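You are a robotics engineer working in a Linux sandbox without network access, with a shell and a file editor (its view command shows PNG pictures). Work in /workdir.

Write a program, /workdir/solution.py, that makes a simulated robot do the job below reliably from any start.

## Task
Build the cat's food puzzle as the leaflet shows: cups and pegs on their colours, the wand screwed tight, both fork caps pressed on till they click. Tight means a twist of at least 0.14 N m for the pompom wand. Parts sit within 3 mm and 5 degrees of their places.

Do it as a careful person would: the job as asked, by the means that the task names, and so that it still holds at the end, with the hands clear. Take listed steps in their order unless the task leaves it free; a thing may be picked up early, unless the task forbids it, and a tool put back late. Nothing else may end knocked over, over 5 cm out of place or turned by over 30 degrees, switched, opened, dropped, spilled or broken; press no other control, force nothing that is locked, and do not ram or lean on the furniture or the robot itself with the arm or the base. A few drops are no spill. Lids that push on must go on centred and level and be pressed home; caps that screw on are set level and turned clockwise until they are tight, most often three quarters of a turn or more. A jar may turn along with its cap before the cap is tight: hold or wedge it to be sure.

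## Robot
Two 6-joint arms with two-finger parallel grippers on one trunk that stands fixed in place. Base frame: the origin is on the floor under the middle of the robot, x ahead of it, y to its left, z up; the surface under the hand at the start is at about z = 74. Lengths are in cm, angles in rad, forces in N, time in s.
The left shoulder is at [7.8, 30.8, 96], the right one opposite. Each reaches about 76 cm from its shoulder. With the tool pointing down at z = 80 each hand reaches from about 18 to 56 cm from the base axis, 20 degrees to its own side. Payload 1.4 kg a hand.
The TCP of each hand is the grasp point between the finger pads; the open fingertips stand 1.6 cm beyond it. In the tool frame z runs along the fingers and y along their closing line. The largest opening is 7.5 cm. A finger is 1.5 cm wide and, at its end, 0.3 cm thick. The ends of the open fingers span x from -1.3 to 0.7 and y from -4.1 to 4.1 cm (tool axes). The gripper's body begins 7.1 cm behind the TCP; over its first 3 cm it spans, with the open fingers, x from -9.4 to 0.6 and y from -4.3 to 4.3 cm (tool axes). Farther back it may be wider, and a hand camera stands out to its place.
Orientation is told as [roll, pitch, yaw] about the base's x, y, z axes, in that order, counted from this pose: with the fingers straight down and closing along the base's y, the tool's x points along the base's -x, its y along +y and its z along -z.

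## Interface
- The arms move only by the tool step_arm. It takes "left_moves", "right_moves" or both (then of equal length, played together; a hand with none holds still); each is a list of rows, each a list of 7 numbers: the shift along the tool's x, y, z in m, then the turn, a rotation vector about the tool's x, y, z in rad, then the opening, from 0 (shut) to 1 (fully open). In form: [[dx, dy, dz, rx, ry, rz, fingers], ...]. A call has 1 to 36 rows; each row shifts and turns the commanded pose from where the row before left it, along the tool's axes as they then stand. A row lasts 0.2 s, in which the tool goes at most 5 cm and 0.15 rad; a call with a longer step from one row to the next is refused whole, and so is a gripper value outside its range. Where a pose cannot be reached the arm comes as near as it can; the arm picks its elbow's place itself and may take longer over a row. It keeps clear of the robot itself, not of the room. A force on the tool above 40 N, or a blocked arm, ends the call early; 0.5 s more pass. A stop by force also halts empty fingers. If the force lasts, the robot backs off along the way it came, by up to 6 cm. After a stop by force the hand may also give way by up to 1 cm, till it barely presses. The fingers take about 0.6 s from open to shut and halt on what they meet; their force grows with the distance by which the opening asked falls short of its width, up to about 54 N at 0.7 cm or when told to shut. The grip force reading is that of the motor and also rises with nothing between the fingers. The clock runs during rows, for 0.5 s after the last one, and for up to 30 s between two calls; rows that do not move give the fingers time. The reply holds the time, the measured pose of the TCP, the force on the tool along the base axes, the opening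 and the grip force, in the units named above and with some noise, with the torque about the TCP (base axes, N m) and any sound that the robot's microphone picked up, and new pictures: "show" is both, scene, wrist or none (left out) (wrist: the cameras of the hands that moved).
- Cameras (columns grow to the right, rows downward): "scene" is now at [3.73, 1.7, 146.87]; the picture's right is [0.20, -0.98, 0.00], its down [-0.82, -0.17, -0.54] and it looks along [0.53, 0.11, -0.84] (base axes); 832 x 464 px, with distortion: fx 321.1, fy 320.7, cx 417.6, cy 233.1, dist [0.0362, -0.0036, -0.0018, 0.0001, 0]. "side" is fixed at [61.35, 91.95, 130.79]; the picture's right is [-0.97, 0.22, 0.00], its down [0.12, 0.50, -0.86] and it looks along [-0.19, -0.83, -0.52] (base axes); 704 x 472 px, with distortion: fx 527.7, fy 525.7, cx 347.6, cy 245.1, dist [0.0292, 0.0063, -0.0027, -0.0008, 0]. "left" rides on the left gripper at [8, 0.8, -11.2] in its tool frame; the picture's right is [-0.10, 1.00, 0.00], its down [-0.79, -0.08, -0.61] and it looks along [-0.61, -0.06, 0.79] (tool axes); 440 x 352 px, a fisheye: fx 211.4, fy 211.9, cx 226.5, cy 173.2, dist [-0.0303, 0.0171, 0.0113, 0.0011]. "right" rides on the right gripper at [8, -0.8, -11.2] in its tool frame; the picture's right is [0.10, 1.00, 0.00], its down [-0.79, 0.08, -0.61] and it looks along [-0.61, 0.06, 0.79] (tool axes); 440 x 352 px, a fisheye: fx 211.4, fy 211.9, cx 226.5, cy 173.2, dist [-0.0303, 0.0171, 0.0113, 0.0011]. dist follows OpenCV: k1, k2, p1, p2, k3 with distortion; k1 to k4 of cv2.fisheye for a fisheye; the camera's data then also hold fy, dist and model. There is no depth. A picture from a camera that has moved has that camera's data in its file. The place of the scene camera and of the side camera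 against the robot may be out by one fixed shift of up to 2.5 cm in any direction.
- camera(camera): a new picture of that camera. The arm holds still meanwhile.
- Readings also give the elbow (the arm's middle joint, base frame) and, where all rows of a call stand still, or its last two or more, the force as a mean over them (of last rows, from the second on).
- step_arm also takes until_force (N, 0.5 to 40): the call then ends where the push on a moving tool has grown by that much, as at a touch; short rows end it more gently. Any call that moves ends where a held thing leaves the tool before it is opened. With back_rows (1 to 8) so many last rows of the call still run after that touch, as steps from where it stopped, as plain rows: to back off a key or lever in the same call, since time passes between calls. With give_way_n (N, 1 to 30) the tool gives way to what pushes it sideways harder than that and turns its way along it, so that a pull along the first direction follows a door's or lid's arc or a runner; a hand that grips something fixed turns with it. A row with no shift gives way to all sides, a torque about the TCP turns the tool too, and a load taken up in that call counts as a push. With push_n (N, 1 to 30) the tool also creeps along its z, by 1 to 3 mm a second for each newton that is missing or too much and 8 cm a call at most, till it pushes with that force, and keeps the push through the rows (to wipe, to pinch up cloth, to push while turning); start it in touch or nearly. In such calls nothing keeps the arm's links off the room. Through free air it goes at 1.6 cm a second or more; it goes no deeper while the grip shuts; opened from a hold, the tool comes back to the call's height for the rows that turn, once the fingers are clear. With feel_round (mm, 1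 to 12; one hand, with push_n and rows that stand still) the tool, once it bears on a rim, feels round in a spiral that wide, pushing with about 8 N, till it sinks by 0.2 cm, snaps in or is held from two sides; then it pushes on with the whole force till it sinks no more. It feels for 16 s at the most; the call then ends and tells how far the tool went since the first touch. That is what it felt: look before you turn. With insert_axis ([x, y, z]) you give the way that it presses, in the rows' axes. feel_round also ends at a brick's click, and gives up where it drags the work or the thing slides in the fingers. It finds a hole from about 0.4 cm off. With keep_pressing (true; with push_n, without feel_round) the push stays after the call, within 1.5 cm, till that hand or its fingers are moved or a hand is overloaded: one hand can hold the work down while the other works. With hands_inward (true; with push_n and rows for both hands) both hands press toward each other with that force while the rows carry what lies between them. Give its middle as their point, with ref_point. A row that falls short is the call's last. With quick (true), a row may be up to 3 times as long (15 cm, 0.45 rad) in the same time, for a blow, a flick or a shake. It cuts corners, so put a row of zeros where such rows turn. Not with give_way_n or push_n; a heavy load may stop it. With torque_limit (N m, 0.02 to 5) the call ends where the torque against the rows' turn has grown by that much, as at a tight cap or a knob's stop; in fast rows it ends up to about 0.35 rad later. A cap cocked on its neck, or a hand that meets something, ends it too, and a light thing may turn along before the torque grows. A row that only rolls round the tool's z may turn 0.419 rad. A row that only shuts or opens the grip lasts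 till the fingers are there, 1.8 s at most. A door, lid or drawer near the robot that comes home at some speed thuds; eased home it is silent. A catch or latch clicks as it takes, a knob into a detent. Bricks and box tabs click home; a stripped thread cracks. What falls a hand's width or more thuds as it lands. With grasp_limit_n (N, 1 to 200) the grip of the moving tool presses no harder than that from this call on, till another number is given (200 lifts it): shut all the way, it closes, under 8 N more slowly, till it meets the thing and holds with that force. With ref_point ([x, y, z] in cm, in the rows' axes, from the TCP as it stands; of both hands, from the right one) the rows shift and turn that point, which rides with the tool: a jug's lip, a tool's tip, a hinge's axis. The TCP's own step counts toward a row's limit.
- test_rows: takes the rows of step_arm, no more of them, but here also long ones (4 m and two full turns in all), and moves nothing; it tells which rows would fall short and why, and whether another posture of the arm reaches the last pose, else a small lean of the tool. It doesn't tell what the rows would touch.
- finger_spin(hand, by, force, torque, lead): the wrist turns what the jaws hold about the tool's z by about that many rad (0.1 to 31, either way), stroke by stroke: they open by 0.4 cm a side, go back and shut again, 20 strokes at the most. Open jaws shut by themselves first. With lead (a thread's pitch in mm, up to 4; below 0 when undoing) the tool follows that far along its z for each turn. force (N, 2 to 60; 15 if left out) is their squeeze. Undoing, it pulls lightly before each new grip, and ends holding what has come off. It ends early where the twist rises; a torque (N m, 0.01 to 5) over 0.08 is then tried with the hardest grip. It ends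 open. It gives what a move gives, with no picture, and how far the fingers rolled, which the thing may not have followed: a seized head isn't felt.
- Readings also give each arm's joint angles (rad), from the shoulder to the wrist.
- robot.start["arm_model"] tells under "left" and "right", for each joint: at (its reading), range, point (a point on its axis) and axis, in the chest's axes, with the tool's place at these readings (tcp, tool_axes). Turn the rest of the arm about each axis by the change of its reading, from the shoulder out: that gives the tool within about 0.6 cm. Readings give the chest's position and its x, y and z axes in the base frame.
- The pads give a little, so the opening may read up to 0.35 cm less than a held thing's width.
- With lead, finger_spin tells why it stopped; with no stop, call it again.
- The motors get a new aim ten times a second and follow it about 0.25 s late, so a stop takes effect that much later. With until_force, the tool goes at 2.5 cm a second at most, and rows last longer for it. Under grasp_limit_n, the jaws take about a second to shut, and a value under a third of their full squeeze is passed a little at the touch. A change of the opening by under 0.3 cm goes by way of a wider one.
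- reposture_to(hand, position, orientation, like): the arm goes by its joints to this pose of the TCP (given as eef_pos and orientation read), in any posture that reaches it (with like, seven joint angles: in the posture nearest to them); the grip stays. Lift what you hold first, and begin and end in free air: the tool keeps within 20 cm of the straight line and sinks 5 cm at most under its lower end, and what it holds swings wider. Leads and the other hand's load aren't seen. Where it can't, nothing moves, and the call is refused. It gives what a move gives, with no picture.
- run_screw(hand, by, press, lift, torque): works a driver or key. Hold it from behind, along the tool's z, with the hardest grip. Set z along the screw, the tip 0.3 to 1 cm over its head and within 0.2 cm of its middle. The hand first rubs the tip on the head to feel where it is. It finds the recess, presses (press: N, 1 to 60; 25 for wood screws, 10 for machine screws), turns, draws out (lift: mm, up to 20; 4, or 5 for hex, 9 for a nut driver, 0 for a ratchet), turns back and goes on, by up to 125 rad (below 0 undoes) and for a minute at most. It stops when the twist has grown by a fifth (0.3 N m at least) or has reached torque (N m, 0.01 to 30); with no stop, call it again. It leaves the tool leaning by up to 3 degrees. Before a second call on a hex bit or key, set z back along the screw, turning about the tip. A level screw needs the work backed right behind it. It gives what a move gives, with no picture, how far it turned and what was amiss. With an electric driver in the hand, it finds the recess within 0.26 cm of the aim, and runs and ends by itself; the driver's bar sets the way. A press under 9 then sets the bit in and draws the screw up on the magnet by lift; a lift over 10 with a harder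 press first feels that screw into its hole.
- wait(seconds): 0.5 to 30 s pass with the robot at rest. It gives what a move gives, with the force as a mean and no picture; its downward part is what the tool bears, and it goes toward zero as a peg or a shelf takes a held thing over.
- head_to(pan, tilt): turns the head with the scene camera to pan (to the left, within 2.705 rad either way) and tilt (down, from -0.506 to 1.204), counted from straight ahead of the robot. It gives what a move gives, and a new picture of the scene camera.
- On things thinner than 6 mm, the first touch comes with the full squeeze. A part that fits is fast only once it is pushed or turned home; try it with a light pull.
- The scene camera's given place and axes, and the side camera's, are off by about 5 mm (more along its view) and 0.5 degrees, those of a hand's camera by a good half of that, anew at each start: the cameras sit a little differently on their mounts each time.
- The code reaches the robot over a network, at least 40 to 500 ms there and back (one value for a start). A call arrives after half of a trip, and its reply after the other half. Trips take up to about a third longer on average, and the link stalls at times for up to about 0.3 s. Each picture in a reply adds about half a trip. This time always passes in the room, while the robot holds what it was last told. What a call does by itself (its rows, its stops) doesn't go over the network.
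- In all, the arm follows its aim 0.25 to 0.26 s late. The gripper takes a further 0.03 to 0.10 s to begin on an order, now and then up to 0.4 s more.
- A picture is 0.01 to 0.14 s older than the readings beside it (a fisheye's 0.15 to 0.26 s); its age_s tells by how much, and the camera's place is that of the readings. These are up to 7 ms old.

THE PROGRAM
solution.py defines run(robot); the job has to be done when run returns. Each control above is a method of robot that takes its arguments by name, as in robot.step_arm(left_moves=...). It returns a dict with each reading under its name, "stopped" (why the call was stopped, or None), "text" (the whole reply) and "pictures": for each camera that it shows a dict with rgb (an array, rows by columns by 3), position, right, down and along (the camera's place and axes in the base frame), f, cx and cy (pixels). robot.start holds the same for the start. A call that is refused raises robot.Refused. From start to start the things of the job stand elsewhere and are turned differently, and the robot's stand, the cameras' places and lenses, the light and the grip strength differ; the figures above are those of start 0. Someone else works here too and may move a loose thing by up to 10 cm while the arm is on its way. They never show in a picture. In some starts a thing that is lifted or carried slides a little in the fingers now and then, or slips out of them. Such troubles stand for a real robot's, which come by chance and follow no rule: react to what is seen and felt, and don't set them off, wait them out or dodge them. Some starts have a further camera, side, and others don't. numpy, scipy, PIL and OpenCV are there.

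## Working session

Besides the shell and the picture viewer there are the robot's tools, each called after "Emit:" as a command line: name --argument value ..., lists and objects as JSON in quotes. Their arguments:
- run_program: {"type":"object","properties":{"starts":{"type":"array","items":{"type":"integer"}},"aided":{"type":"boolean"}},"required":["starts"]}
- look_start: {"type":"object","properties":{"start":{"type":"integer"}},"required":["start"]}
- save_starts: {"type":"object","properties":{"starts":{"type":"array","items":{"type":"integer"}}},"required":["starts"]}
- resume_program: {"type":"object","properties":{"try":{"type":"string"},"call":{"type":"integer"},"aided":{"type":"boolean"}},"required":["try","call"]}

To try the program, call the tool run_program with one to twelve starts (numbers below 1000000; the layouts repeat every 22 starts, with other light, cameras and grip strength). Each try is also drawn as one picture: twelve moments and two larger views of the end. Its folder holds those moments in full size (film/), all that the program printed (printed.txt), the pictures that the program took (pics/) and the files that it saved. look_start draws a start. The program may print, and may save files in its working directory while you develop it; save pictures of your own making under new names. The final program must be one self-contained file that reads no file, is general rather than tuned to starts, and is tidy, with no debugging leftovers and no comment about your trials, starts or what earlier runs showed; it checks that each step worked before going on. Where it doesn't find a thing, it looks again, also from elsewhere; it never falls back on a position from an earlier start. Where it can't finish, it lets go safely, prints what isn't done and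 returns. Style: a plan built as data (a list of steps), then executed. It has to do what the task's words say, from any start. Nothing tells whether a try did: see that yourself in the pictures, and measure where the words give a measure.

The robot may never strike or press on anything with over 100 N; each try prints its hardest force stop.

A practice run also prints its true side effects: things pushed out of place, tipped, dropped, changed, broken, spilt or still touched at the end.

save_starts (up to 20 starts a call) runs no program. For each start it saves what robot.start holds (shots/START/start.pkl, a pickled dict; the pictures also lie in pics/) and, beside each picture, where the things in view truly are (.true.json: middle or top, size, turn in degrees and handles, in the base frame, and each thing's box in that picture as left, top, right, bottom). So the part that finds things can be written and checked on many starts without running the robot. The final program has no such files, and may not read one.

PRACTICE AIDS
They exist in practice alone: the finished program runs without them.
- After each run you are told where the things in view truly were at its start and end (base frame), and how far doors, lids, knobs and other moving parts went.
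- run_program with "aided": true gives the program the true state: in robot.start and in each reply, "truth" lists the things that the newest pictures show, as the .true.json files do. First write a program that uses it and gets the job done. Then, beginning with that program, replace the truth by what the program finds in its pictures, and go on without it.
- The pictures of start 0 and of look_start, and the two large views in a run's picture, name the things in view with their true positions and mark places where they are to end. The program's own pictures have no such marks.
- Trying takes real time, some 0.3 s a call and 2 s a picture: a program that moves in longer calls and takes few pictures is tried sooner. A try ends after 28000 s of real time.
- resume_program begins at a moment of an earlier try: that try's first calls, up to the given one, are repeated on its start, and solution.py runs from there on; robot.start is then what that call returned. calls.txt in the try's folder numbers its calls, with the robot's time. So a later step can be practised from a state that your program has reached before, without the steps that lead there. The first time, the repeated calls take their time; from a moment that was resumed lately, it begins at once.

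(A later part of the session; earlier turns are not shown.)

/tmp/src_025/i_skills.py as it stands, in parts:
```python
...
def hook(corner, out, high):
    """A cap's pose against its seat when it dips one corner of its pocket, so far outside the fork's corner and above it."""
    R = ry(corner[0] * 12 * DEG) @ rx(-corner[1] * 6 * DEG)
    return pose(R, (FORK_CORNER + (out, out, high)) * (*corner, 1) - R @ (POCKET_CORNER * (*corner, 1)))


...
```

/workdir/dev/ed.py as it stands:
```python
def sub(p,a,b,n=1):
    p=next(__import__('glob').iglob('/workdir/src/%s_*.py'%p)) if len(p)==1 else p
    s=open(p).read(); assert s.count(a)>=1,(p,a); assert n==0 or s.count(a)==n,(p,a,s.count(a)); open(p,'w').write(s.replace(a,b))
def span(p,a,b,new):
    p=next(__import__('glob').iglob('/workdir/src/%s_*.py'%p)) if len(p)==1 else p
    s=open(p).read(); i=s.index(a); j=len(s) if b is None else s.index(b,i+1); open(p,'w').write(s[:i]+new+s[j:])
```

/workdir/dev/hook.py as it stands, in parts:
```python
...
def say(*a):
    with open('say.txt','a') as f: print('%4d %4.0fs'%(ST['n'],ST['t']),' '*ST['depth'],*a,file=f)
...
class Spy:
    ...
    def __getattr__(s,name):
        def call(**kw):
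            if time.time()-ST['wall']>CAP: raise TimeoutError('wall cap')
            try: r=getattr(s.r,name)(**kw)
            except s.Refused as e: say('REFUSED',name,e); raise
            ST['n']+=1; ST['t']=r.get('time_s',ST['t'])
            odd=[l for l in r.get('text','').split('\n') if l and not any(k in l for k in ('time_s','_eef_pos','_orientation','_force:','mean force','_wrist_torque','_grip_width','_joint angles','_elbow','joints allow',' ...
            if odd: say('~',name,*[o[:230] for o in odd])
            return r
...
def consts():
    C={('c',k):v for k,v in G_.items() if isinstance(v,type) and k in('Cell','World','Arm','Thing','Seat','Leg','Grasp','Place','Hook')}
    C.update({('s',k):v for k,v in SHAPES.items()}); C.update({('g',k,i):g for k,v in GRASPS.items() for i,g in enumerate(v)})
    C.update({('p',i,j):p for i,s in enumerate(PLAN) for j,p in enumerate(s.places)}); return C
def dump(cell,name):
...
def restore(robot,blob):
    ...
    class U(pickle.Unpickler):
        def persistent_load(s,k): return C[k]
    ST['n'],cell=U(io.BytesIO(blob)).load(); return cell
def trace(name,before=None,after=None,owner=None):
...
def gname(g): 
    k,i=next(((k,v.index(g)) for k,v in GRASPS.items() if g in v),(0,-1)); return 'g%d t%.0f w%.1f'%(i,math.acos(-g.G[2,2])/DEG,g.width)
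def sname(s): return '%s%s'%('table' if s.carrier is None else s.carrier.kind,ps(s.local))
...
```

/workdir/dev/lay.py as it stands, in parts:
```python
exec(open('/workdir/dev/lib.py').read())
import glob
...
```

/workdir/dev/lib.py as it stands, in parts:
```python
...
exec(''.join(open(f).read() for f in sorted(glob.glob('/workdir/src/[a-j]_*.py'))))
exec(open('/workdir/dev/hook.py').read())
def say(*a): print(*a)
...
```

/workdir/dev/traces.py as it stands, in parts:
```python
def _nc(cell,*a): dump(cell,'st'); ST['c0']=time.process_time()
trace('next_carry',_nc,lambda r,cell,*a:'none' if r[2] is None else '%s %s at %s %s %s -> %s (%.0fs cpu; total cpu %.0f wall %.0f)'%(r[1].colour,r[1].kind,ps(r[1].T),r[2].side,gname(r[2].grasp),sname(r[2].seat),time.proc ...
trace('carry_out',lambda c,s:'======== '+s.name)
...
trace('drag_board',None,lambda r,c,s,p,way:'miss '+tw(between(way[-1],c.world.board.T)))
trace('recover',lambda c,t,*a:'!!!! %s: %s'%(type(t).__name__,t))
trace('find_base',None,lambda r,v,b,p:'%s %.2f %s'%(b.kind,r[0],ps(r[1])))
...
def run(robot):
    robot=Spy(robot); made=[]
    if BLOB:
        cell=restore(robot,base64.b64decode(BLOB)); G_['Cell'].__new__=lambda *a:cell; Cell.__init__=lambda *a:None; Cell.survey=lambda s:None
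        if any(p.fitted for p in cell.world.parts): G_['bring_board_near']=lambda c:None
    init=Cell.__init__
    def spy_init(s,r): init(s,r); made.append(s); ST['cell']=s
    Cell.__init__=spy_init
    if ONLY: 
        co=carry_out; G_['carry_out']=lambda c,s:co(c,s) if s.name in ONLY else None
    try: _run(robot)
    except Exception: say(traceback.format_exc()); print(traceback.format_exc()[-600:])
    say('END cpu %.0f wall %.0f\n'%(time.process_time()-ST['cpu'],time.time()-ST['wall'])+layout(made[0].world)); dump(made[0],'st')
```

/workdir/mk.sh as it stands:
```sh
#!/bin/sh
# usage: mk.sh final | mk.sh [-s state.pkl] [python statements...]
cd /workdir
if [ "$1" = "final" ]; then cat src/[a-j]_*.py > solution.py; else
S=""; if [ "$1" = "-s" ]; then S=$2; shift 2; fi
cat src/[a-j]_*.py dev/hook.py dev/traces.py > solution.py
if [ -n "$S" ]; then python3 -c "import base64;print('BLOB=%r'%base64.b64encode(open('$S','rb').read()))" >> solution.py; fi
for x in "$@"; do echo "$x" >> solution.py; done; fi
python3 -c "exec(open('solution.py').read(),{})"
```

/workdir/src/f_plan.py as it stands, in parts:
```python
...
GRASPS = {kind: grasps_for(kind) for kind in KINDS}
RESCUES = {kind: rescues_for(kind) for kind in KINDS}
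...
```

```bash
cd /workdir && cat > /tmp/e4b.py <<'EOF'
import sys; sys.path.insert(0,'/workdir/dev')
from ed import *
t='/workdir/dev/traces.py'; h='/workdir/dev/hook.py'
sub(h,"for k,v in GRASPS.items() if g in v)","for k,v in [*GRASPS.items(),*RESCUES.items()] if g in v)")
sub(t,"gname(r[2].grasp),sname(r[2].seat)","gname(r[2].grasp)+' HANDED'*r[2].handed,sname(r[2].seat)")
sub(t,"trace('recover',lambda c,t,*a:'!!!! %s: %s'%(type(t).__name__,t))",'''MAXT=14
def _rec(c,t,*a):
    ST['tr']=ST.get('tr',0)+1
    if ST['tr']>MAXT: raise TimeoutError('too many troubles')
    return '!!!! %s: %s'%(type(t).__name__,t)
trace('recover',_rec)
_print=print
def print(*a,**k):
    if a and a[0]=='trouble:': say('print',*a)
    else: _print(*a,**k)''')
sub(t,"print(traceback.format_exc()[-600:])","print(traceback.format_exc()[-130:])")
sub(h,"C.update({('p',i,j)","C.update({('r',k,i):g for k,v in RESCUES.items() for i,g in enumerate(v)})\n    C.update({('p',i,j)")
sub(h,"'Place','Hook')","'Place','Hook','Meeting')")
sub(h,"def persistent_load(s,k): return C[k]","def persistent_load(s,k): return C.get(k)")
sub(h,"'stops so far')","'stops so far','every row is')")
EOF
python3 /tmp/e4b.py && ./mk.sh && cat src/a_*.py src/b_*.py src/c_*.py src/d_*.py
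```

```text
"""Builds the cat's food puzzle with two arms, a head camera and two hand cameras.

Lengths are in cm and angles in rad. A pose is a 4 x 4 matrix in the base frame.
"""
import contextlib
import copy
import functools
import itertools
import math
from dataclasses import dataclass

import cv2
import numpy as np
from scipy.linalg import block_diag
from scipy.ndimage import gaussian_filter1d
from scipy.spatial import ConvexHull
from scipy.spatial.transform import Rotation

# ----------------------------------------------------------------------------- geometry

DEG = math.pi / 180
UP = np.array([0.0, 0.0, 1.0])
DOWN = np.diag([-1.0, 1.0, -1.0])


def rot(v):
    return cv2.Rodrigues(np.asarray(v, float))[0]


def rotvec(R):
    return Rotation.from_matrix(R).as_rotvec()


def rx(a):
    return rot([a, 0, 0])


def ry(a):
    return rot([0, a, 0])


def rz(a):
    return rot([0, 0, a])


def pose(R=None, p=(0, 0, 0)):
    T = np.eye(4)
    if R is not None:
        T[:3, :3] = R
    T[:3, 3] = p
    return T


def at(x, y, z, yaw=0.0):
    return pose(rz(yaw), (x, y, z))


def inv(T):
    return pose(T[:3, :3].T, -T[:3, :3].T @ T[:3, 3])


def apply(T, points):
    return np.asarray(points, float) @ T[:3, :3].T + T[:3, 3]


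def shifted(T, d):
    return pose(T[:3, :3], T[:3, 3] + d)


def raised(T, h):
    return shifted(T, h * UP)


def nudged(T, twist):
    """T turned about its own origin by twist[:3] and shifted by twist[3:], both in base axes."""
    return pose(rot(twist[:3]) @ T[:3, :3], T[:3, 3] + twist[3:])


def between(A, B):
    """The twist that nudges A to B."""
    return np.r_[rotvec(B[:3, :3] @ A[:3, :3].T), B[:3, 3] - A[:3, 3]]


def turned(T, v, about):
    R = rot(v)
    return pose(R @ T[:3, :3], about + R @ (T[:3, 3] - about))


def norm(v):
    return float(np.linalg.norm(v))


def unit(v):
    return v / (np.linalg.norm(v, axis=-1, keepdims=True) + 1e-12)


def wrap(a):
    return (a + math.pi) % (2 * math.pi) - math.pi


def heading(T):
    return math.atan2(T[1, 0], T[0, 0])


def angle(u, v):
    return math.acos(np.clip(unit(u) @ unit(v), -1, 1))


def aligning(u, v):
    """The rotation vector that takes direction u to v."""
    return unit(np.cross(u, v)) * angle(u, v)


def tool_axes(yaw, tilt=0.0):
    """Fingers closing level, pointing down and leaning by tilt toward the heading yaw."""
    return rz(yaw) @ ry(-tilt) @ DOWN


# ----------------------------------------------------------------------------- kinematics

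SIDE = {"left": 1.0, "right": -1.0}
OTHER = {"left": "right", "right": "left"}
JOINT_RANGE = np.array([[-2.58, 3.01], [-1.53, 2.05], [0.035, 3.05], [-1.535, 1.535], [0.035, 3.1], [-2.059, 2.059]])
UPPER_ARM, FOREARM, FOREARM_BEND = 26.4, math.hypot(24.5, 6.0), math.atan2(6.0, 24.5)
FLANGE = np.array([[0, 0, 1], [0, 1, 0], [-1, 0, 0.0]])


def arm_base(side):
    return np.array([6.0, 30.0 * SIDE[side], 96.0])


def forward(side, q):
    """The tool's pose at these joint angles, and the places of the elbow and the wrist."""
    s = SIDE[side]
    R = rz(-s * q[0])
    elbow = arm_base(side) + R @ [2, 0, 0] + R @ ry(q[1]) @ [0, 0, UPPER_ARM]
    R = R @ ry(q[1] + q[2] - math.pi / 2)
    wrist = elbow + R @ [24.5, 0, 6.0]
    R = R @ ry(q[3])
    hand = wrist + R @ [7.4, 0, 0]
    R = R @ rz(s * (q[4] - math.pi / 2)) @ rx(-s * q[5])
    return pose(R @ FLANGE, hand + R @ [16.63, 0, -4.4]), elbow, wrist


def joints(side, T):
    """Joint angles for one tool pose or a stack of them, and the reach to spare in cm."""
    s = SIDE[side]
    y, z = T[..., :3, 1], T[..., :3, 2]
    w = T[..., :3, 3] - 4.4 * T[..., :3, 0] - 16.63 * z - arm_base(side)
    swing = np.arctan2(w[..., 1], w[..., 0])
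    c, n = np.cos(swing), np.sin(swing)
    aside = np.arcsin(np.clip(c * z[..., 1] - n * z[..., 0], -1, 1))
    pitch = np.arctan2(-z[..., 2], c * z[..., 0] + n * z[..., 1])
    out = np.hypot(w[..., 0], w[..., 1]) - 2 - 7.4 * np.cos(pitch)
    high = w[..., 2] + 7.4 * np.sin(pitch)
    span = np.hypot(out, high)
    bend = np.arccos(np.clip((span**2 - UPPER_ARM**2 - FOREARM**2) / (2 * UPPER_ARM * FOREARM), -1, 1))
    shoulder = np.arctan2(out, high) - np.arctan2(FOREARM * np.sin(bend), UPPER_ARM + FOREARM * np.cos(bend))
    elbow = bend + FOREARM_BEND
    y_out, y_side = c * y[..., 0] + n * y[..., 1], c * y[..., 1] - n * y[..., 0]
    y_along = np.cos(pitch) * y_out - np.sin(pitch) * y[..., 2]
    roll = np.arctan2(np.sin(pitch) * y_out + np.cos(pitch) * y[..., 2], np.cos(aside) * y_side - np.sin(aside) * y_along)
    q = np.stack([-s * swing, shoulder, elbow, pitch - shoulder - elbow + math.pi / 2, math.pi / 2 + s * aside, -s * roll], -1)
    return q, UPPER_ARM + FOREARM - span


def room(side, T, offsets):
    """How far inside the arm's range a pose lies, in cm; a joint's degree counts as a quarter of a cm."""
    q, spare = joints(side, T)
    inside = np.minimum(q - np.maximum(offsets, 0) - JOINT_RANGE[:, 0], JOINT_RANGE[:, 1] - q + np.minimum(offsets, 0)).min(-1)
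    return np.minimum(spare, inside / DEG / 4)


# ----------------------------------------------------------------------------- shapes

TABLE = 74.0
COLOURS = {
    "table": (150, 151, 156), "wood": (225, 197, 148), "edge": (150, 115, 70), "hole": (75, 48, 22), "dark": (88, 62, 48),
    "pit": (22, 14, 10), "fork": (195, 148, 88), "black": (36, 36, 40), "white": (232, 232, 232), "steel": (175, 185, 200),
    "pink": (190, 112, 145), "purple": (100, 60, 132), "teal": (35, 105, 105), "orange": (215, 115, 35),
    "green": (68, 124, 70), "red": (175, 35, 28), "yellow": (190, 150, 35), "blue": (28, 70, 140),
    "red ring": (215, 75, 60), "yellow ring": (230, 208, 80), "blue ring": (68, 115, 175),
    "orange ring": (230, 152, 75), "green ring": (88, 148, 80), "robot": (52, 52, 54), "paper": (232, 228, 218),
}


class Solid:
    """A convex piece: the planes of its faces, and points along its edges with the two faces that meet there."""

    def __init__(self, corners, colour=None, ball=False, spacing=0.2):
        self.corners, self.colour, self.ball = np.asarray(corners, float), colour, ball
        hull = ConvexHull(self.corners)
        self.planes, face = np.unique(np.round(hull.equations, 5) + 0.0, axis=0, return_inverse=True)
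        face = face.ravel()
        self.middle = (self.corners.min(0) + self.corners.max(0)) / 2
        self.radius = np.linalg.norm(self.corners - self.middle, axis=1).max()
        points, tangents, faces = [], [], []
        for i, (simplex, neighbours) in enumerate(zip(hull.simplices, hull.neighbors)):
            for k, j in enumerate(neighbours):
                if j > i and self.planes[face[i], :3] @ self.planes[face[j], :3] < 0.9999:
                    a, b = self.corners[np.delete(simplex, k)]
                    n = max(1, round(norm(b - a) / spacing))
                    points.append(a + (b - a) * (np.arange(n)[:, None] + 0.5) / n)
                    tangents += [unit(b - a)] * n
                    faces += [(face[i], face[j])] * n
        self.points, self.tangents, self.faces = np.concatenate(points), np.array(tangents), np.array(faces)

    def silhouette(self, eye):
        if self.ball:
            d = eye - self.middle
            u = unit(np.cross(d, [0.3, 0.5, 0.8]))
            ring = circle(1, 48) @ [u, np.cross(unit(d), u)]
            lean = min(self.radius / norm(d), 0.9)
            return self.middle + self.radius * (ring * math.sqrt(1 - lean**2) + unit(d) * lean), np.cross(unit(d), ring), ring
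        front = (self.planes[:, :3] @ eye + self.planes[:, 3] > 0)[self.faces]
        rim = front[:, 0] != front[:, 1]
        return self.points[rim], self.tangents[rim], self.planes[self.faces[rim], :3].sum(1)

    def distance(self, points):
        return (points @ self.planes[:, :3].T + self.planes[:, 3]).max(-1)


def circle(r, n=32):
    a = np.arange(n) * 2 * math.pi / n
    return r * np.c_[np.cos(a), np.sin(a)]


def box(x, y, z, colour=None, spacing=0.2):
    """A box; each side is given by its two ends or by half its length."""
    return Solid(list(itertools.product(*[s if np.ndim(s) else (-s, s) for s in (x, y, z)])), colour, spacing=spacing)


def lathe(profile, colour=None, n=32, T=np.eye(4)):
    return Solid(apply(T, [(*p, z) for r, z in profile for p in circle(r, n)]), colour)


def slab(profile, half, colour=None):
    return Solid([(x, y, z) for y, z in profile for x in (-half, half)], colour)


def ball(r, z, colour):
    corners = [(*p, z + r * math.sin(a)) for a in np.linspace(-1.4, 1.4, 9) for p in circle(r * math.cos(a), 12)]
    return Solid(corners, colour, ball=True)


def border(corners, z, inside, outside):
    """Points along a level, anticlockwise outline, each with its tangent, its normal and the colour on either side."""
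    rows = []
    for a, b in zip(corners, np.roll(corners, -1, 0)):
        n, t = max(1, round(norm(b - a) / 0.3)), unit(b - a)
        rows += [(*(a + (b - a) * (i + 0.5) / n), z, *t, 0, t[1], -t[0], 0, *COLOURS[inside], *COLOURS[outside]) for i in range(n)]
    return rows


def disc(x, y, r):
    n = max(12, round(r * 24))
    return circle(r / math.cos(math.pi / n), n) + (x, y)


def oblong(x, y, dx, dy):
    return np.array([(x - dx, y - dy), (x + dx, y - dy), (x + dx, y + dy), (x - dx, y + dy)])


class Shape:
    """Convex solids that make up a thing, and patches on top of the first: each an outline, its colour and the one round it, if it is sharp."""

    def __init__(self, solids, patches=()):
        self.solids, self.patches, self.top = solids, patches, solids[0].corners[:, 2].max()
        self.markings = np.reshape([row for p in patches if p[2] for row in border(p[0], self.top, *p[1:])], (-1, 15))
        self.paint = np.zeros((640, 640, 3), np.uint8) if patches else None
        for corners, colour, _ in patches:
            cv2.fillConvexPoly(self.paint, np.int32(np.round(20 * corners + 320)), COLOURS[colour])
        self.corners = np.concatenate([s.corners for s in solids])
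        self.middle = (self.corners.min(0) + self.corners.max(0)) / 2
        self.radius = np.linalg.norm(self.corners - self.middle, axis=1).max()

    def edges(self, eye):
        parts = [np.c_[np.hstack(rim), np.zeros((len(rim[0]), 3))] for rim in (s.silhouette(eye) for s in self.solids)]
        m = self.markings[self.markings[:, 2] < eye[2]]
        rows = np.concatenate(parts + [np.c_[m[:, :9], tone(m[:, 9:12]) - tone(m[:, 12:])]])
        return rows[:, :3], rows[:, 3:6], rows[:, 6:9], rows[:, 9:]

    def painted(self, points, colours):
        """The colours of points on the thing, with the patches laid over."""
        x, y = np.int32(np.clip(np.round(20 * points[:, :2] + 320), 0, 639)).T
        paint = self.paint[y, x]
        return np.where((paint.any(1) & (abs(points[:, 2] - self.top) < 0.01))[:, None], paint, colours)

    def distance(self, points):
        return np.min([s.distance(points) for s in self.solids], 0)


@dataclass(eq=False)
class Thing:
    """Something in the room. A vague thing only hides and hinders: its shape is a rough one.

    A thing with a carrier (the board or the holder) stands at the pose local on it and moves with it.
    A hand gives it a berth of so many cm more than other things."""
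    kind: str
    shape: Shape
    colour: str
    T: np.ndarray = None
    vague: bool = False
    berth: float = 0.0
    carrier: object = None
    local: np.ndarray = None
    fitted: object = None

    @property
    def middle(self):
        return apply(self.T, self.shape.middle)

    def put(self, T, carrier=None):
        self.T, self.carrier, self.local = T, carrier, None if carrier is None else inv(carrier.T) @ T


BOARD_TOP, SUNK, HOLDER_TOP = 2.4, 1.2, 1.6
STUD = (1.6, 0.2)
FORK_SLOTS = [(-13.6, 5.0), (-2.6, 5.0)]
FENCE_SLOTS = [(6.6, -4.8), (10.2, -4.8), (13.8, -4.8)]
PEG_HOLES = {"green": [(7.0, 3.6), (11.4, 3.6)], "orange": [(4.8, 8.0), (9.2, 8.0), (13.6, 8.0)]}
CUP_WELLS = {"red": (-12.2, -6.6), "yellow": (-6.2, -6.6), "blue": (-0.2, -6.6)}
HOLDER_PLACES = {
    "fence": [at(u, -5, 0.4) for u in (-9.5, -5.5, -1.5)],
    "fork": [at(u, -5, 0.4) for u in (3.5, 8.5)],
    "tall peg": [at(u, v, 0.4) for u, v in ((-9.5, 3.5), (-0.3, 3.5), (-7.2, 8), (-4.9, 3.5), (-2.6, 8))],
    "wand": [at(7, 4.4, 0.4)],
}


def board_shape():
    patches = [patch for colour, p in CUP_WELLS.items() for patch in ((disc(*p, 2.8), colour + " ring", "wood"), (disc(*p, 2.15), "edge", None))]
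    patches += [(oblong(*p, 0.51, 1.81), "hole", "wood") for p in FORK_SLOTS] + [(oblong(*p, 0.32, 4.22), "hole", "wood") for p in FENCE_SLOTS]
    for colour, holes in PEG_HOLES.items():
        for p in holes:
            patches += [(disc(*p, 1.2), colour + " ring", "wood"), (disc(*p, 0.46), "hole", "wood")]
    return Shape([box(16, 10.5, (0, BOARD_TOP), spacing=0.5)], patches)


def peg_shape(height):
    return Shape([lathe([(0.37, 0), (0.46, 0.15), (0.46, 1.25)], n=24), lathe([(0.78, 1.25), (0.78, height - 0.26), (0.54, height)])])


def finger_shape(s):
    cuts = [(1.4, -0.42, 0.25), (0.8, -1.0, 0.41), (-0.5, -2.06, 0.56), (-2.5, -3.1, 1.23), (-4.4, -5.8, 2.08)]
    rings = [[(x, s * y, z) for x in (back, 0.6) for y in (0, thick)] for z, back, thick in cuts]
    return Shape([Solid(a + b) for a, b in zip(rings, rings[1:])])


LEVEL_AXIS = pose(ry(math.pi / 2) @ rz(math.pi / 6))
SHAPES = {
    "board": board_shape(),
    "holder": Shape([box(12, 10.5, (0, HOLDER_TOP), spacing=0.4)],
                    [(disc(*T[:2, 3], 0.5), "pit", "dark") for T in HOLDER_PLACES["tall peg"][3:]]),
    "leaflet": Shape([Solid([(x, y, z) for y in (-21, 21) for x, z in ((0, 0), (15, 26), (19, 0))], spacing=0.7)]),
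    "wand": Shape([lathe([(1.32, 0), (1.32, 2.35), (1.17, 2.5)], "black"), lathe([(0.41, 2.5), (0.41, 10.3)], n=24), ball(1.36, 11.5, "pink")]),
    "fork": Shape([box(0.5, 1.8, (0, 5.55))]
                  + [slab([(s * 1.8, 5), (s * 1.8, 7.4), (s * 0.67, 7.4), (s * 0.48, 7), (s * 0.48, 5)], 0.5) for s in (-1, 1)]),
    "drum": Shape([lathe([(2.45, -4.2), (2.45, 4.2)], n=6, T=LEVEL_AXIS), lathe([(0.4, -6.25), (0.4, 6.25)], "steel", 16, LEVEL_AXIS)]),
    "cap": Shape([box(0.78, 2.08, (0, 1.5))]),
    "short peg": peg_shape(4.5),
    "tall peg": peg_shape(6.7),
    "fence": Shape([box(0.3, 4.2, (0, 3.7))]
                   + [slab([(max(y - 1.4, -4.2), 3.7), (min(y + 1.4, 4.2), 3.7), (y, 4.4)], 0.3) for y in (-4.2, -1.4, 1.4, 4.2)]),
    "cup": Shape([lathe([(1.82, 0), (2.02, 0.2), (2.05, 2.92), (1.98, 3.0)], n=48)]),
    "lid": Shape([lathe([(1.56, 0), (1.76, 0.3), (1.76, 0.7)]), lathe([(2.24, 0.7), (2.24, 1.04)], n=48),
                  lathe([(0.7, 1.04), (0.7, 2.2)], n=24), lathe([(0.7, 2.16), (0.9, 2.67), (0.7, 2.91)], n=24)]),
}
FINGERS = {s: finger_shape(s) for s in (-1, 1)}
KNUCKLES = {s: Shape([box((-9.4, 0.7), (0, 3 * s), (-7.1, -4.3), spacing=9)]) for s in (-1, 1)}
PALM = Shape([box((-9.4, 0.7), 4.5, (-9.5, -7), spacing=9), box((-7.3, -1.5), 2.9, (-20, -9), spacing=9)])
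WRIST = Shape([box((0, 10.5), 2.2, (-14.2, -10.4), spacing=9), box((-14, 0), 4, (-24, -15.5), spacing=9)])
< truncated lines 373-475 >
...- eye[2]) / np.minimum(rays[:, 2], -1e-3), 1e4)
    hit = np.full(len(rays), -1)
    colour = np.tile(np.array(COLOURS["table"], float), (len(rays), 1))
    for i, thing in enumerate(things):
        pad = swell if thing.vague else 0.0
        start, d = apply(inv(thing.T), eye), rays @ thing.T[:3, :3]
        for solid in thing.shape.solids:
            to = solid.middle - start
            near = np.flatnonzero(d @ to > math.sqrt(max(to @ to - (solid.radius + pad) ** 2, 0)) - 1e-6 - (norm(to) < solid.radius + pad) * 1e3)
            if not len(near):
                continue
            slope = d[near] @ solid.planes[:, :3].T
            t = -(solid.planes[:, :3] @ start + solid.planes[:, 3] - pad) / np.where(abs(slope) < 1e-9, 1e-9, slope)
            enter, leave = np.where(slope < 0, t, -1e9).max(1), np.where(slope >= 0, t, 1e9).min(1)
            first = (enter < leave) & (enter > 0) & (enter < far[near])
            near = near[first]
            far[near], hit[near], colour[near] = enter[first], i, COLOURS[solid.colour or thing.colour]
        if thing.shape.patches:
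            on = hit == i
            colour[on] = thing.shape.painted(start + d[on] * far[on, None], colour[on])
    return far, hit, colour


@dataclass
class Outline:
    """Points on a thing's visible edges (in its own frame), the edges' normals in a picture and the tone step across them."""
    view: View
    thing: Thing
    points: np.ndarray
    normals: np.ndarray
    steps: np.ndarray
    pixels: np.ndarray = None
    found: np.ndarray = None
    like: np.ndarray = None

    def misses(self):
        return np.sum((self.view.project(apply(self.thing.T, self.points)) - self.pixels) * self.normals, 1)

    def agreeing(self, within=0.9):
        return self.found & (abs(self.misses()) < within) if len(self.points) else np.zeros(0, bool)


def outline(view, thing, things):
    """What should show of a thing's silhouette and markings among all the things."""
    local, tangent, outward, marked = thing.shape.edges(apply(inv(thing.T), view.eye))
    R = thing.T[:3, :3]
    points = apply(thing.T, local)
    pixels = view.project(points)
    along = view.project(points + 0.02 * tangent @ R.T) - pixels
    normals = unit(along[:, ::-1] * [1, -1])
    normals *= np.sign(np.sum(normals * (view.project(points + 0.02 * outward @ R.T) - pixels), 1))[:, None]
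    keep = view.shows(pixels) & ((points - view.eye) @ view.T[:3, 2] > 1)
    cell = np.c_[np.floor(pixels / 2.5), np.round(np.arctan2(normals[:, 1], normals[:, 0]) / 1.6)]
    keep = np.flatnonzero(keep)[np.unique(cell[keep], axis=0, return_index=True)[1]]
    local, points, pixels, normals, marked = local[keep], points[keep], pixels[keep], normals[keep], marked[keep]
    if not len(local):
        return Outline(view, thing, local, normals, marked, pixels, np.zeros(0, bool))
    things = [thing] + [t for t in (*things, *view.hands) if t is not thing]
    rays = view.rays(pixels + np.array([0, -1.2, 2.0])[:, None, None] * normals)
    far, hit, colour = (a.reshape((3, -1) + a.shape[1:]) for a in cast(view.eye, rays.reshape(-1, 3), things, 0.25))
    vague = np.array([t.vague for t in things] + [False])[hit]
    depth = np.linalg.norm(points - view.eye, axis=1)
    plain = ~marked.any(1)
    steps = np.where(plain[:, None], tone(colour[1]) - tone(colour[2]), marked)
    keep = (far[0] > depth - 0.25) & (hit[1] == 0) & ~vague[2] & (np.linalg.norm(steps, axis=1) > 0.09)
    keep &= np.where(plain, (hit[2] <= 0) | (far[2] > depth - 0.8), hit[2] == 0)
    return Outline(view, thing, local[keep], normals[keep], steps[keep], pixels[keep], np.zeros(keep.sum(), bool))


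def likeness(seen, wanted):
    """How well tone steps in the picture match the wanted ones, from 0 to about 1."""
    size = np.linalg.norm(wanted, axis=-1)
    along = np.sum(seen * wanted, -1) / size
    return np.clip(along / np.minimum(0.7 * size, 0.35), 0, 1.3) * np.clip(along / (np.linalg.norm(seen, axis=-1) + 0.02), 0, 1) ** 2


def match(line, reach):
    """Moves each of an outline's pixels across its edge, by up to reach, to where the picture shows that edge."""
    if not len(line.points):
        return line
    s = np.arange(-reach - 2.5, reach + 2.51, 0.5)
    across = line.pixels[:, None] + s[:, None] * line.normals[:, None]
    side = (line.normals[:, ::-1] * [1, -1])[:, None]
    profile = np.clip(sum(line.view.sample(across + k * side) for k in (-0.8, 0, 0.8)) / 3, 0, 255)
    tones = tone(profile)
    step = tones[:, :-6] - tones[:, 6:]
    like = likeness(step, line.steps[:, None])
    strength = np.linalg.norm(step, axis=-1)
    score = like * (0.7 + 0.3 * strength / (strength.max(1, keepdims=True) + 1e-6)) * np.exp(-0.5 * (s[3:-3] / (0.9 * reach)) ** 2)
    rows, j = np.arange(len(score)), score.argmax(1)
    slope = -gaussian_filter1d(np.einsum("nsc,nc->ns", profile, profile[rows, j] - profile[rows, j + 6]), 1.3, axis=1, order=1)
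    near = np.clip(j[:, None] + 3 + np.arange(-3, 4), 1, len(s) - 2)
    k = near[rows, slope[rows[:, None], near].argmax(1)]
    a, b, c = slope[rows, k - 1], slope[rows, k], slope[rows, k + 1]
    offset = s[k] + 0.5 * np.clip(0.5 * (a - c) / (a - 2 * b + c - 1e-12), -1, 1)
    line.pixels = line.pixels + offset[:, None] * line.normals
    line.like = np.minimum(like[rows, j], 1)
    line.found = (line.like > 0.28) & (b >= a) & (b >= c)
    return line


def seek(lines, about, spread, tries=1500, rounds=4):
    """Searches for the twist of a thing about a point that lays its outlines best on their pictures.

    The columns of spread are the twists it may take, each as long as is likely. Returns their weights and the score."""
    best, score, dice = np.zeros(spread.shape[1]), 0.0, np.random.default_rng(0)
    samples = [(line, dice.permutation(len(line.points))[:150 // len(lines)]) for line in lines if len(line.points) >= 6]
    for k in range(rounds if samples else 0):
        weights = np.vstack([best, best + dice.normal(size=(tries, len(best))) * 1.2 * 0.4**k])
        twists, gap, likes = weights @ spread.T, max(1.3, 2.6 - 0.5 * k), []
        turns = Rotation.from_rotvec(twists[:, :3]).as_matrix().transpose(0, 2, 1)
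        for line, some in samples:
            view = line.view
            pixels = view.project(about + (apply(line.thing.T, line.points[some]) - about) @ turns + twists[:, None, 3:])
            inside, outside = (view.sample(pixels + s * gap * line.normals[some], view.tones, cv2.INTER_LINEAR) for s in (-1, 1))
            likes.append(likeness(inside - outside, line.steps[some]) * view.shows(pixels))
        scores = np.hstack(likes).mean(1) - 0.003 * np.sum(weights**2, 1)
        best, score = weights[scores.argmax()], scores.max()
    return best, score


def levers(line, about):
    """How each miss of an outline grows with a twist of its thing about a point."""
    points = apply(line.thing.T, line.points)
    here = line.view.project(points)
    pull = np.stack([np.sum((line.view.project(points + 0.01 * e) - here) * line.normals, 1) for e in np.eye(3)], 1) / 0.01
    return np.c_[np.cross(points - about, pull), pull]


def trust(line, reach):
    """Weights of an outline's points in a fit: those far off count little, and many count as fewer."""
    scale = max(0.45, reach / 5)
    return line.found / (1 + (line.misses() / scale) ** 2) ** 1.5 / (scale**2 * max(1.5, math.sqrt(line.found.sum()) / 5))


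def fit(views, thing, things, freedom, reaches=(6, 4, 2.5, 2)):
    """Fits a thing's pose to pictures. The columns of freedom are the twists it may take, each as long as is likely.

    Blur makes a thing look a little stouter or slimmer than it is, so that is fitted along."""
    start, x = thing.T, np.zeros(freedom.shape[1] + 1)
    for reach in reaches:
        lines = [match(outline(view, thing, things), reach) for view in views]
        for _ in range(4):
            H, g = np.eye(len(x)), x.copy()
            for line in lines:
                if len(line.points):
                    J, w = np.c_[levers(line, thing.T[:3, 3]) @ freedom, np.full(len(line.points), BLUR)], trust(line, reach)
                    H += J.T @ (J * w[:, None])
                    g += J.T @ (w * (line.misses() + BLUR * x[-1]))
            x = x - np.linalg.solve(H, g)
            thing.T = nudged(start, freedom @ x[:-1])


def support(views, thing, things):
    """How many points of a thing's outline the pictures bear out, and how many should show."""
    lines = [match(outline(view, thing, things), 2) for view in views]
    good = sum(np.sum(line.found * np.sqrt(line.like) * np.exp(-0.5 * line.misses() ** 2)) for line in lines if len(line.points))
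    return good, sum(len(line.points) for line in lines)


def shown_well(views, thing, things):
    """How well the pictures bear out a thing at its pose, from 0 to about 1."""
    good, shown = support(views, thing, things)
    return good / (shown + 3) if shown >= 8 else 0.0


# ----------------------------------------------------------------------------- what is known


def sagged(q, errors):
    """True joint angles from read ones: each joint has an offset, and four of them give under the arm's weight."""
    forearm = q[1] + q[2] - math.pi / 2
    hand = math.cos(forearm + q[3]) * math.sin(q[4])
    load = [0, math.sin(q[1]) + 0.8 * math.cos(forearm) + 0.3 * hand, math.cos(forearm) + 0.4 * hand, hand,
            math.sin(forearm + q[3]) * math.cos(q[4]), 0]
    return q + errors[:6] + load * np.r_[0, errors[6:10], 0]


def slopes(function, x):
    """The twists of a pose for a unit change of each of its arguments."""
    here = function(x)
    return np.array([between(here, function(x + 1e-4 * e)) for e in np.eye(len(x))]).T / 1e-4


def level_freedom(shift, turn, lift=0.001):
    return np.diag([0, 0, turn, shift, shift, lift])[:, 2:]


@dataclass
class Finding:
    """An estimate, with the camera's pose, and how many points of an outline bear it out, of those that should show."""
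    good: int
    shown: int
    x: np.ndarray
    cov: np.ndarray
    camera: np.ndarray

    @property
    def share(self):
        return self.good / max(self.shown, 1)


class World:
    """The things on the table, and one joint estimate of the errors of arms and cameras and of the places of board and holder."""

    SLOTS = {"left": slice(0, 16), "right": slice(16, 32), "head": slice(32, 38), "board": slice(38, 41), "holder": slice(41, 44)}

    def __init__(self):
        arm = [0.04] * 6 + [0.015] * 4 + [0.004] * 3 + [0.25] * 3
        self.x = np.zeros(44)
        self.cov = np.diag(np.r_[arm, arm, [0.01] * 3, [1.5] * 3, [0.1, 3, 3] * 2] ** 2)
        self.board, self.holder = Thing("board", SHAPES["board"], "wood"), Thing("holder", SHAPES["holder"], "dark")
        self.leaflet = Thing("leaflet", SHAPES["leaflet"], "paper")
        self.parts, self.last_seen = [], {}

    @property
    def bases(self):
        return [t for t in (self.board, self.holder) if t.T is not None]

    def things(self, without=()):
        return [t for t in (self.board, self.holder, self.leaflet, *self.parts) if t.T is not None and t not in without]

    def obstacles(self, without=()):
        """What a hand must keep clear of. A lost part may still be where it was last, until it has been looked for."""
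        return self.things(without) + [ghost for part, ghost in self.last_seen.items() if part.T is None and ghost.vague] + [TRUNK]

    def arrange(self):
        for base in self.bases:
            yaw, x, y = self.x[self.SLOTS[base.kind]]
            base.T = at(x, y, TABLE, yaw)
        for part in self.parts:
            if part.carrier is not None and part.carrier.T is not None:
                part.T = part.carrier.T @ part.local

    def loosen(self, base, shift, turn, T=None):
        """Allows for the board or the holder having moved by about so much, or to about T."""
        slot = self.SLOTS[base.kind]
        self.cov[slot, slot] += np.diag([turn, shift, shift]) ** 2
        if T is not None:
            self.x[slot], base.T = (heading(T), T[0, 3], T[1, 3]), T
            self.arrange()

    def lose(self, part, T, fell=False):
        """Notes that a part is no longer at the pose T, and has to be looked for."""
        self.last_seen[part], part.fitted = Thing(part.kind, part.shape, part.colour, T, not fell), None
        part.put(None)

    def errors(self, source, x=None):
        return (self.x if x is None else x)[self.SLOTS[source]]

    def weigh(self, view, camera, wobble, anchors, search=False, slack=0.0):
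        """What the edges of the anchors in a picture would make of the estimate. The first anchor may have moved by slack.

        camera gives the picture's pose from the estimate, and wobble is the covariance of what a single picture adds to it."""
        x0, n, things = self.x.copy(), len(self.x), self.things()
        cov = block_diag(self.cov, wobble)
        if slack:
            cov[(self.SLOTS[anchors[0].kind],) * 2] += np.diag([slack / 16, slack, slack]) ** 2
        moves_camera = np.c_[slopes(camera, x0), np.eye(6)]

        def place(z):
            self.x = x0 + z[:n]
            self.arrange()
            view.T = nudged(camera(self.x), z[n:])
            return z

        def moves(thing):
            """The twist of a thing against the camera, about the camera, for a change of each unknown."""
            twists = -moves_camera
            if thing.kind in self.SLOTS:
                twists[2:5, self.SLOTS[thing.kind]] += np.eye(3)
                twists[3:, self.SLOTS[thing.kind].start] += np.cross(UP, view.eye - thing.T[:3, 3])
            return twists

        z = place(np.zeros(n + 6))
        if search:
            line = outline(view, anchors[0], things)
            M = moves(line.thing)
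            spread = np.linalg.cholesky(M @ cov @ M.T)
            z = place(cov @ M.T @ np.linalg.solve(spread.T, seek([line], view.eye, spread)[0]))
        prior = H = np.linalg.inv(cov)
        for reach in (5, 3, 2):
            lines = [match(outline(view, t, things), reach) for t in anchors]
            for _ in range(3):
                H, g = prior.copy(), prior @ z
                for line in lines:
                    if line.found.sum() > 8:
                        J, w = levers(line, view.eye) @ moves(line.thing), trust(line, reach)
                        H += J.T @ (J * w[:, None])
                        g += J.T @ (w * line.misses())
                z = place(z - np.linalg.solve(H, g))
        finding = Finding(int(lines[0].agreeing().sum()), len(lines[0].points), self.x, np.linalg.inv(H)[:n, :n], view.T)
        place(np.zeros(n + 6))
        return finding

    def adopt(self, view, finding):
        """Takes over a finding if its picture bears it out; returns whether it does."""
        if finding.share > 0.35:
            self.x, self.cov, view.T = finding.x, finding.cov, finding.camera
            self.arrange()
        return finding.share > 0.35
```

```bash
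cd /workdir && cat src/e_*.py; cat dev/lib.py dev/lay.py
```

```text
# ----------------------------------------------------------------------------- finding things

ROUND = ("wand", "short peg", "tall peg", "cup", "lid")
CELL = 0.3
AREA = np.stack(np.meshgrid(np.arange(17, 86, CELL), np.arange(-64, 76, CELL), indexing="ij"), -1)
LEVELS = TABLE + np.array([0, HOLDER_TOP, BOARD_TOP])


def upright(T):
    return T[2, 2] > 0.95


def standing(kind, x, y, yaw=0.0):
    return at(x, y, TABLE - SHAPES[kind].corners[:, 2].min(), yaw)


def blobs(view, colour, radius, height, things):
    """Points at a height over the table where a patch of this colour and about this radius shows that the things don't explain.

    Each comes with its strength, the strongest first."""
    points = np.dstack([AREA, np.full(AREA.shape[:2], TABLE + height)])
    pixels = view.project(points)
    tones = view.sample(pixels, view.tones, cv2.INTER_LINEAR)
    shown = (view.shows(pixels) & ((points - view.eye) @ view.T[:3, 2] > 0))[::2, ::2]
    things, hit, due = things + view.hands, np.full(shown.shape, -1), np.zeros(shown.shape + (3,))
    _, hit[shown], due[shown] = cast(view.eye, unit(points[::2, ::2][shown] - view.eye), things, 0.6)
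    bare = shown & (hit < 0) & (abs(AREA[::2, ::2] - (50, 8)) < (26, 52)).all(-1)
    if not bare.any():
        return []
    light, wanted = np.median((tones[::2, ::2] - tone(due))[bare], 0), tone(np.array(COLOURS[colour])) - tone(due)
    blind = ~shown | (np.linalg.norm(wanted, axis=-1) < 0.15) | np.array([t.vague or t.kind == "leaflet" for t in things] + [False])[hit]
    blind = cv2.dilate(np.uint8(blind), np.ones((3, 3)))
    due, wanted, blind = (cv2.resize(a, tones.shape[1::-1], interpolation=cv2.INTER_NEAREST) for a in (tone(due), wanted, blind))
    seen = tones - light - due
    along = np.sum(seen * unit(wanted), -1)
    like = np.clip(along / (np.linalg.norm(wanted, axis=-1) + 1e-6), 0, 1) * np.clip(along / (np.linalg.norm(seen, axis=-1) + 0.02), 0, 1) ** 6
    like = np.float32(like * (blind == 0))
    stands_out = cv2.GaussianBlur(like, (0, 0), 0.6 * radius / CELL) - cv2.GaussianBlur(like, (0, 0), 1.3 * radius / CELL)
    peaks = (stands_out == cv2.dilate(stands_out, np.ones((9, 9)))) & (stands_out > 0.02)
    return sorted(zip(stands_out[peaks], points[peaks]), key=lambda entry: -entry[0])


def mark_of(part):
    """What a part is spotted by: a colour, the radius of its patch, and the patch's middle on the part."""
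    if part.kind == "wand":
        return "pink", 1.4, part.shape.solids[-1].middle
    return part.colour, min(2.6, 0.7 * part.shape.radius), part.shape.middle


def sightings(view, part, things, near=None, within=np.inf):
    """Points on the table, the board or the holder where a part may be, with their strengths. Those near a given point come first."""
    things, found = [t for t in things if t is not part], []
    for strength, point in blobs(view, *mark_of(part)[:2], 1.2, things)[:25]:
        ray = unit(point - view.eye)
        ground = view.eye + ray * cast(view.eye, ray[None], [t for t in things if t.kind in World.SLOTS])[0][0]
        point = view.on_level(view.project(point), ground[2] + 1.2)
        off = 0.0 if near is None else norm((point - near)[:2])
        if off < within and np.hypot(point[0] - 6, abs(point[1]) - 30) < 84:
            found.append((strength / (1 + off / 25), point))
    return sorted(found, key=lambda entry: -entry[0])


def pivoted(spread, lever):
    """Twists of a pose that turn it about the point which lies by lever behind its origin."""
    return np.r_[spread[:3], spread[3:] + np.cross(spread[:3].T, lever).T]


def best_pose(views, thing, things, guesses, spread, tries=60, keep=3, pivot=np.zeros(3)):
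    """Tries out guesses of a thing's pose, each within its spread, and fits the likeliest. Returns the best score and pose."""
    probe, rough, fitted = Thing(thing.kind, thing.shape, thing.colour), [], [(0.0, None)]
    things = [t for t in things if t is not thing]
    for guess in guesses:
        probe.T, about = guess, apply(guess, pivot)
        weights, score = seek([outline(view, probe, things) for view in views], about, spread, tries, 3)
        twist = spread @ weights
        rough.append((score, shifted(turned(guess, twist[:3], about), twist[3:])))
    for _, probe.T in sorted(rough, key=lambda entry: -entry[0])[:keep]:
        fit(views, probe, things, pivoted(spread, -probe.T[:3, :3] @ pivot), (3, 2))
        fitted.append((shown_well(views, probe, things), probe.T))
    return max(fitted, key=lambda entry: entry[0])


def find_standing(view, part, things, near=None, within=14.0):
    """Looks for a part that stands on the table. Returns the best score and pose."""
    found, height = [(0.0, None)], apply(standing(part.kind, 0, 0), mark_of(part)[2])[2]
    for _, point in sightings(view, part, things, near, np.inf if near is None else within)[:5]:
        place = view.on_level(view.project(point), height)[:2]
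        guesses = [standing(part.kind, *place, k * math.pi / 8) for k in range(1 if part.kind in ROUND else 8)]
        found.append(best_pose([view], part, things, guesses, level_freedom(0.22 * part.shape.radius, 0.15), keep=4))
        if found[-1][0] > 0.65:
            break
    return max(found, key=lambda entry: entry[0])


def tumbles(kind):
    """Ways in which a part may have come to lie."""
    if kind in ROUND:
        leans = [ry(a * DEG) for a in range(0, 181, 30)]
    else:
        ups = [up for up in itertools.product((-1, 0, 1), repeat=3) if up[:2] > (0, 0)]
        leans = [np.eye(3), DOWN] + [rot(aligning(np.array(up), UP)) for up in ups]
    return [rz(yaw * DEG) @ R for R in leans for yaw in range(0, 360 if abs(R[2, 2]) < 0.99 else 1 if kind in ROUND else 180, 30)]


def come_to_rest(shape, T):
    """A measured pose, made level and set on the ground if it nearly is so."""
    axis = T[:3, abs(T[2, :3]).argmax()] * np.sign(T[2, abs(T[2, :3]).argmax()])
    if angle(axis, UP) < 7 * DEG:
        T = turned(T, aligning(axis, UP), apply(T, shape.middle))
    above = apply(T, shape.corners)[:, 2].min() - LEVELS
    return raised(T, -above[abs(above).argmin()]) if abs(above).min() < 0.4 or above[0] < 0 else T


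def find_fallen(views, points, part, things):
    """Looks for a part in any pose, in two pictures that show it at these points. Returns the best score and pose."""
    across = [np.eye(3) - np.outer(ray, ray) for ray in (unit(point - view.eye) for view, point in zip(views, points))]
    middle = np.linalg.solve(sum(across) + 0.02 * np.eye(3), sum(A @ view.eye for A, view in zip(across, views)) + 0.02 * points[0])
    mark, size = mark_of(part)[2], 0.15 + 0.1 * part.shape.radius
    things = [t for t in things if t is not part and norm(t.middle - middle) < t.shape.radius + 14]
    guesses = [pose(R, middle - R @ mark) for R in tumbles(part.kind)]
    guesses = [raised(T, max(0, TABLE - apply(T, part.shape.corners)[:, 2].min())) for T in guesses]
    spread = np.diag([0.14] * 3 + [size] * 3)
    score, T = best_pose(views, part, things, guesses, spread, 150, 12, mark)
    if T is not None:
        flips = [T @ turned(np.eye(4), math.pi * axis, part.shape.middle) for axis in np.r_[np.zeros((1, 3)), np.eye(3)[:2]]]
        score, T = max((score, T), best_pose(views, part, things, flips, spread / 2, 600, 3, mark), key=lambda entry: entry[0])
    return score, None if T is None else come_to_rest(part.shape, T)


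def find_base(view, base, parts):
    """Looks for the board or the holder, with the larger parts that stand on it. Returns the best score and pose."""
    solids = base.shape.solids + [Solid(apply(p.local, p.shape.solids[0].corners), p.colour) for p in parts
                                  if p.carrier is base and p.kind in ("fence", "fork", "drum", "cup")]
    probe, found, view = Thing(base.kind, Shape(solids, base.shape.patches), base.colour), [(0.0, None)], copy.copy(view)
    places, view.hands = [point[:2] for _, point in blobs(view, base.colour, 9, 2, []) if abs(point[1]) < 60], []
    for place in places[:6]:
        guesses = [at(*place, TABLE, yaw) for yaw in np.arange(0, 2 * math.pi, 12 * DEG)]
        spread = np.c_[level_freedom(2, 0.07)[:, :3], np.r_[0, 0, 0, 1.5 * unit(guesses[0][:3, 3] - view.eye)]]
        score, T = best_pose([view], probe, [], guesses, spread, 150)
        if T is not None:
            guesses = [at(T[0, 3], T[1, 3], TABLE, heading(T) + k * math.pi / 2) for k in range(4)]
            found += [(score, T), best_pose([view], probe, [], guesses, spread * [1, 2, 2, 1], 2000)]
        if max(score for score, _ in found) > 0.65:
            break
    score, T = max(found, key=lambda entry: entry[0])
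    return score, None if T is None else at(T[0, 3], T[1, 3], TABLE, heading(T))


def find_leaflet(view, leaflet, things):
    guesses = [at(x, y, TABLE) for x in range(58, 86, 6) for y in range(-24, 41, 8)]
    return best_pose([view], leaflet, things, guesses, level_freedom(3, 0.1), 150)


import os,sys; os.environ["OMP_NUM_THREADS"]=os.environ["OPENBLAS_NUM_THREADS"]="1"; sys.path.insert(0,"/workdir")
import glob,json
exec(''.join(open(f).read() for f in sorted(glob.glob('/workdir/src/[a-j]_*.py'))))
exec(open('/workdir/dev/hook.py').read())
def say(*a): print(*a)
class Fake:
    start=None; Refused=KeyError
def state(f):
    c=restore(Fake(),open(f,'rb').read()); ST['cell']=c
    for a in c.arms.values(): a.picture=None; a.watched=getattr(a,'watched',False); a.partner=c.arms['left' if a.side=='right' else 'right']
    return c
def views(f):
    out=[]
    for d in pickle.load(open(f[:-4]+'.views','rb')):
        v=View.__new__(View); v.__dict__=d; v.image=v.rgb.astype(np.float32); v.tones=tone(cv2.GaussianBlur(v.image,(0,0),0.9)).astype(np.float32)
        v.hands=[Thing('robot',ROBOT[i],'robot',T,True) for T,i in v.hands]; out.append(v)
    return out
def picture(f):
    j=json.load(open(f[:-4]+'.json')); j['rgb']=cv2.imread(f)[...,::-1].copy(); return View(j)
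def tile(ims,cols,f='/workdir/v/a.png'):
    h=max(i.shape[0] for i in ims); w=max(i.shape[1] for i in ims)
    ims=[cv2.copyMakeBorder(i,0,h-i.shape[0],0,w-i.shape[1],0) for i in ims]
    while len(ims)%cols: ims.append(ims[0]*0)
    cv2.imwrite(f,np.vstack([np.hstack(ims[i:i+cols]) for i in range(0,len(ims),cols)])[...,::-1])
exec(open('/workdir/dev/lib.py').read())
import glob
LAY={}
for d in sorted(glob.glob('/workdir/runs/0[2-9][0-9]_start*')):
    s=int(d.split('start')[1]); f=sorted(glob.glob(d+'/st/*.pkl'))
    if len(f)>2 and int(d.split('/')[-1][:3])>=25 and int(f[0][-8:-4])<90: LAY[s%22]=f[0]
```

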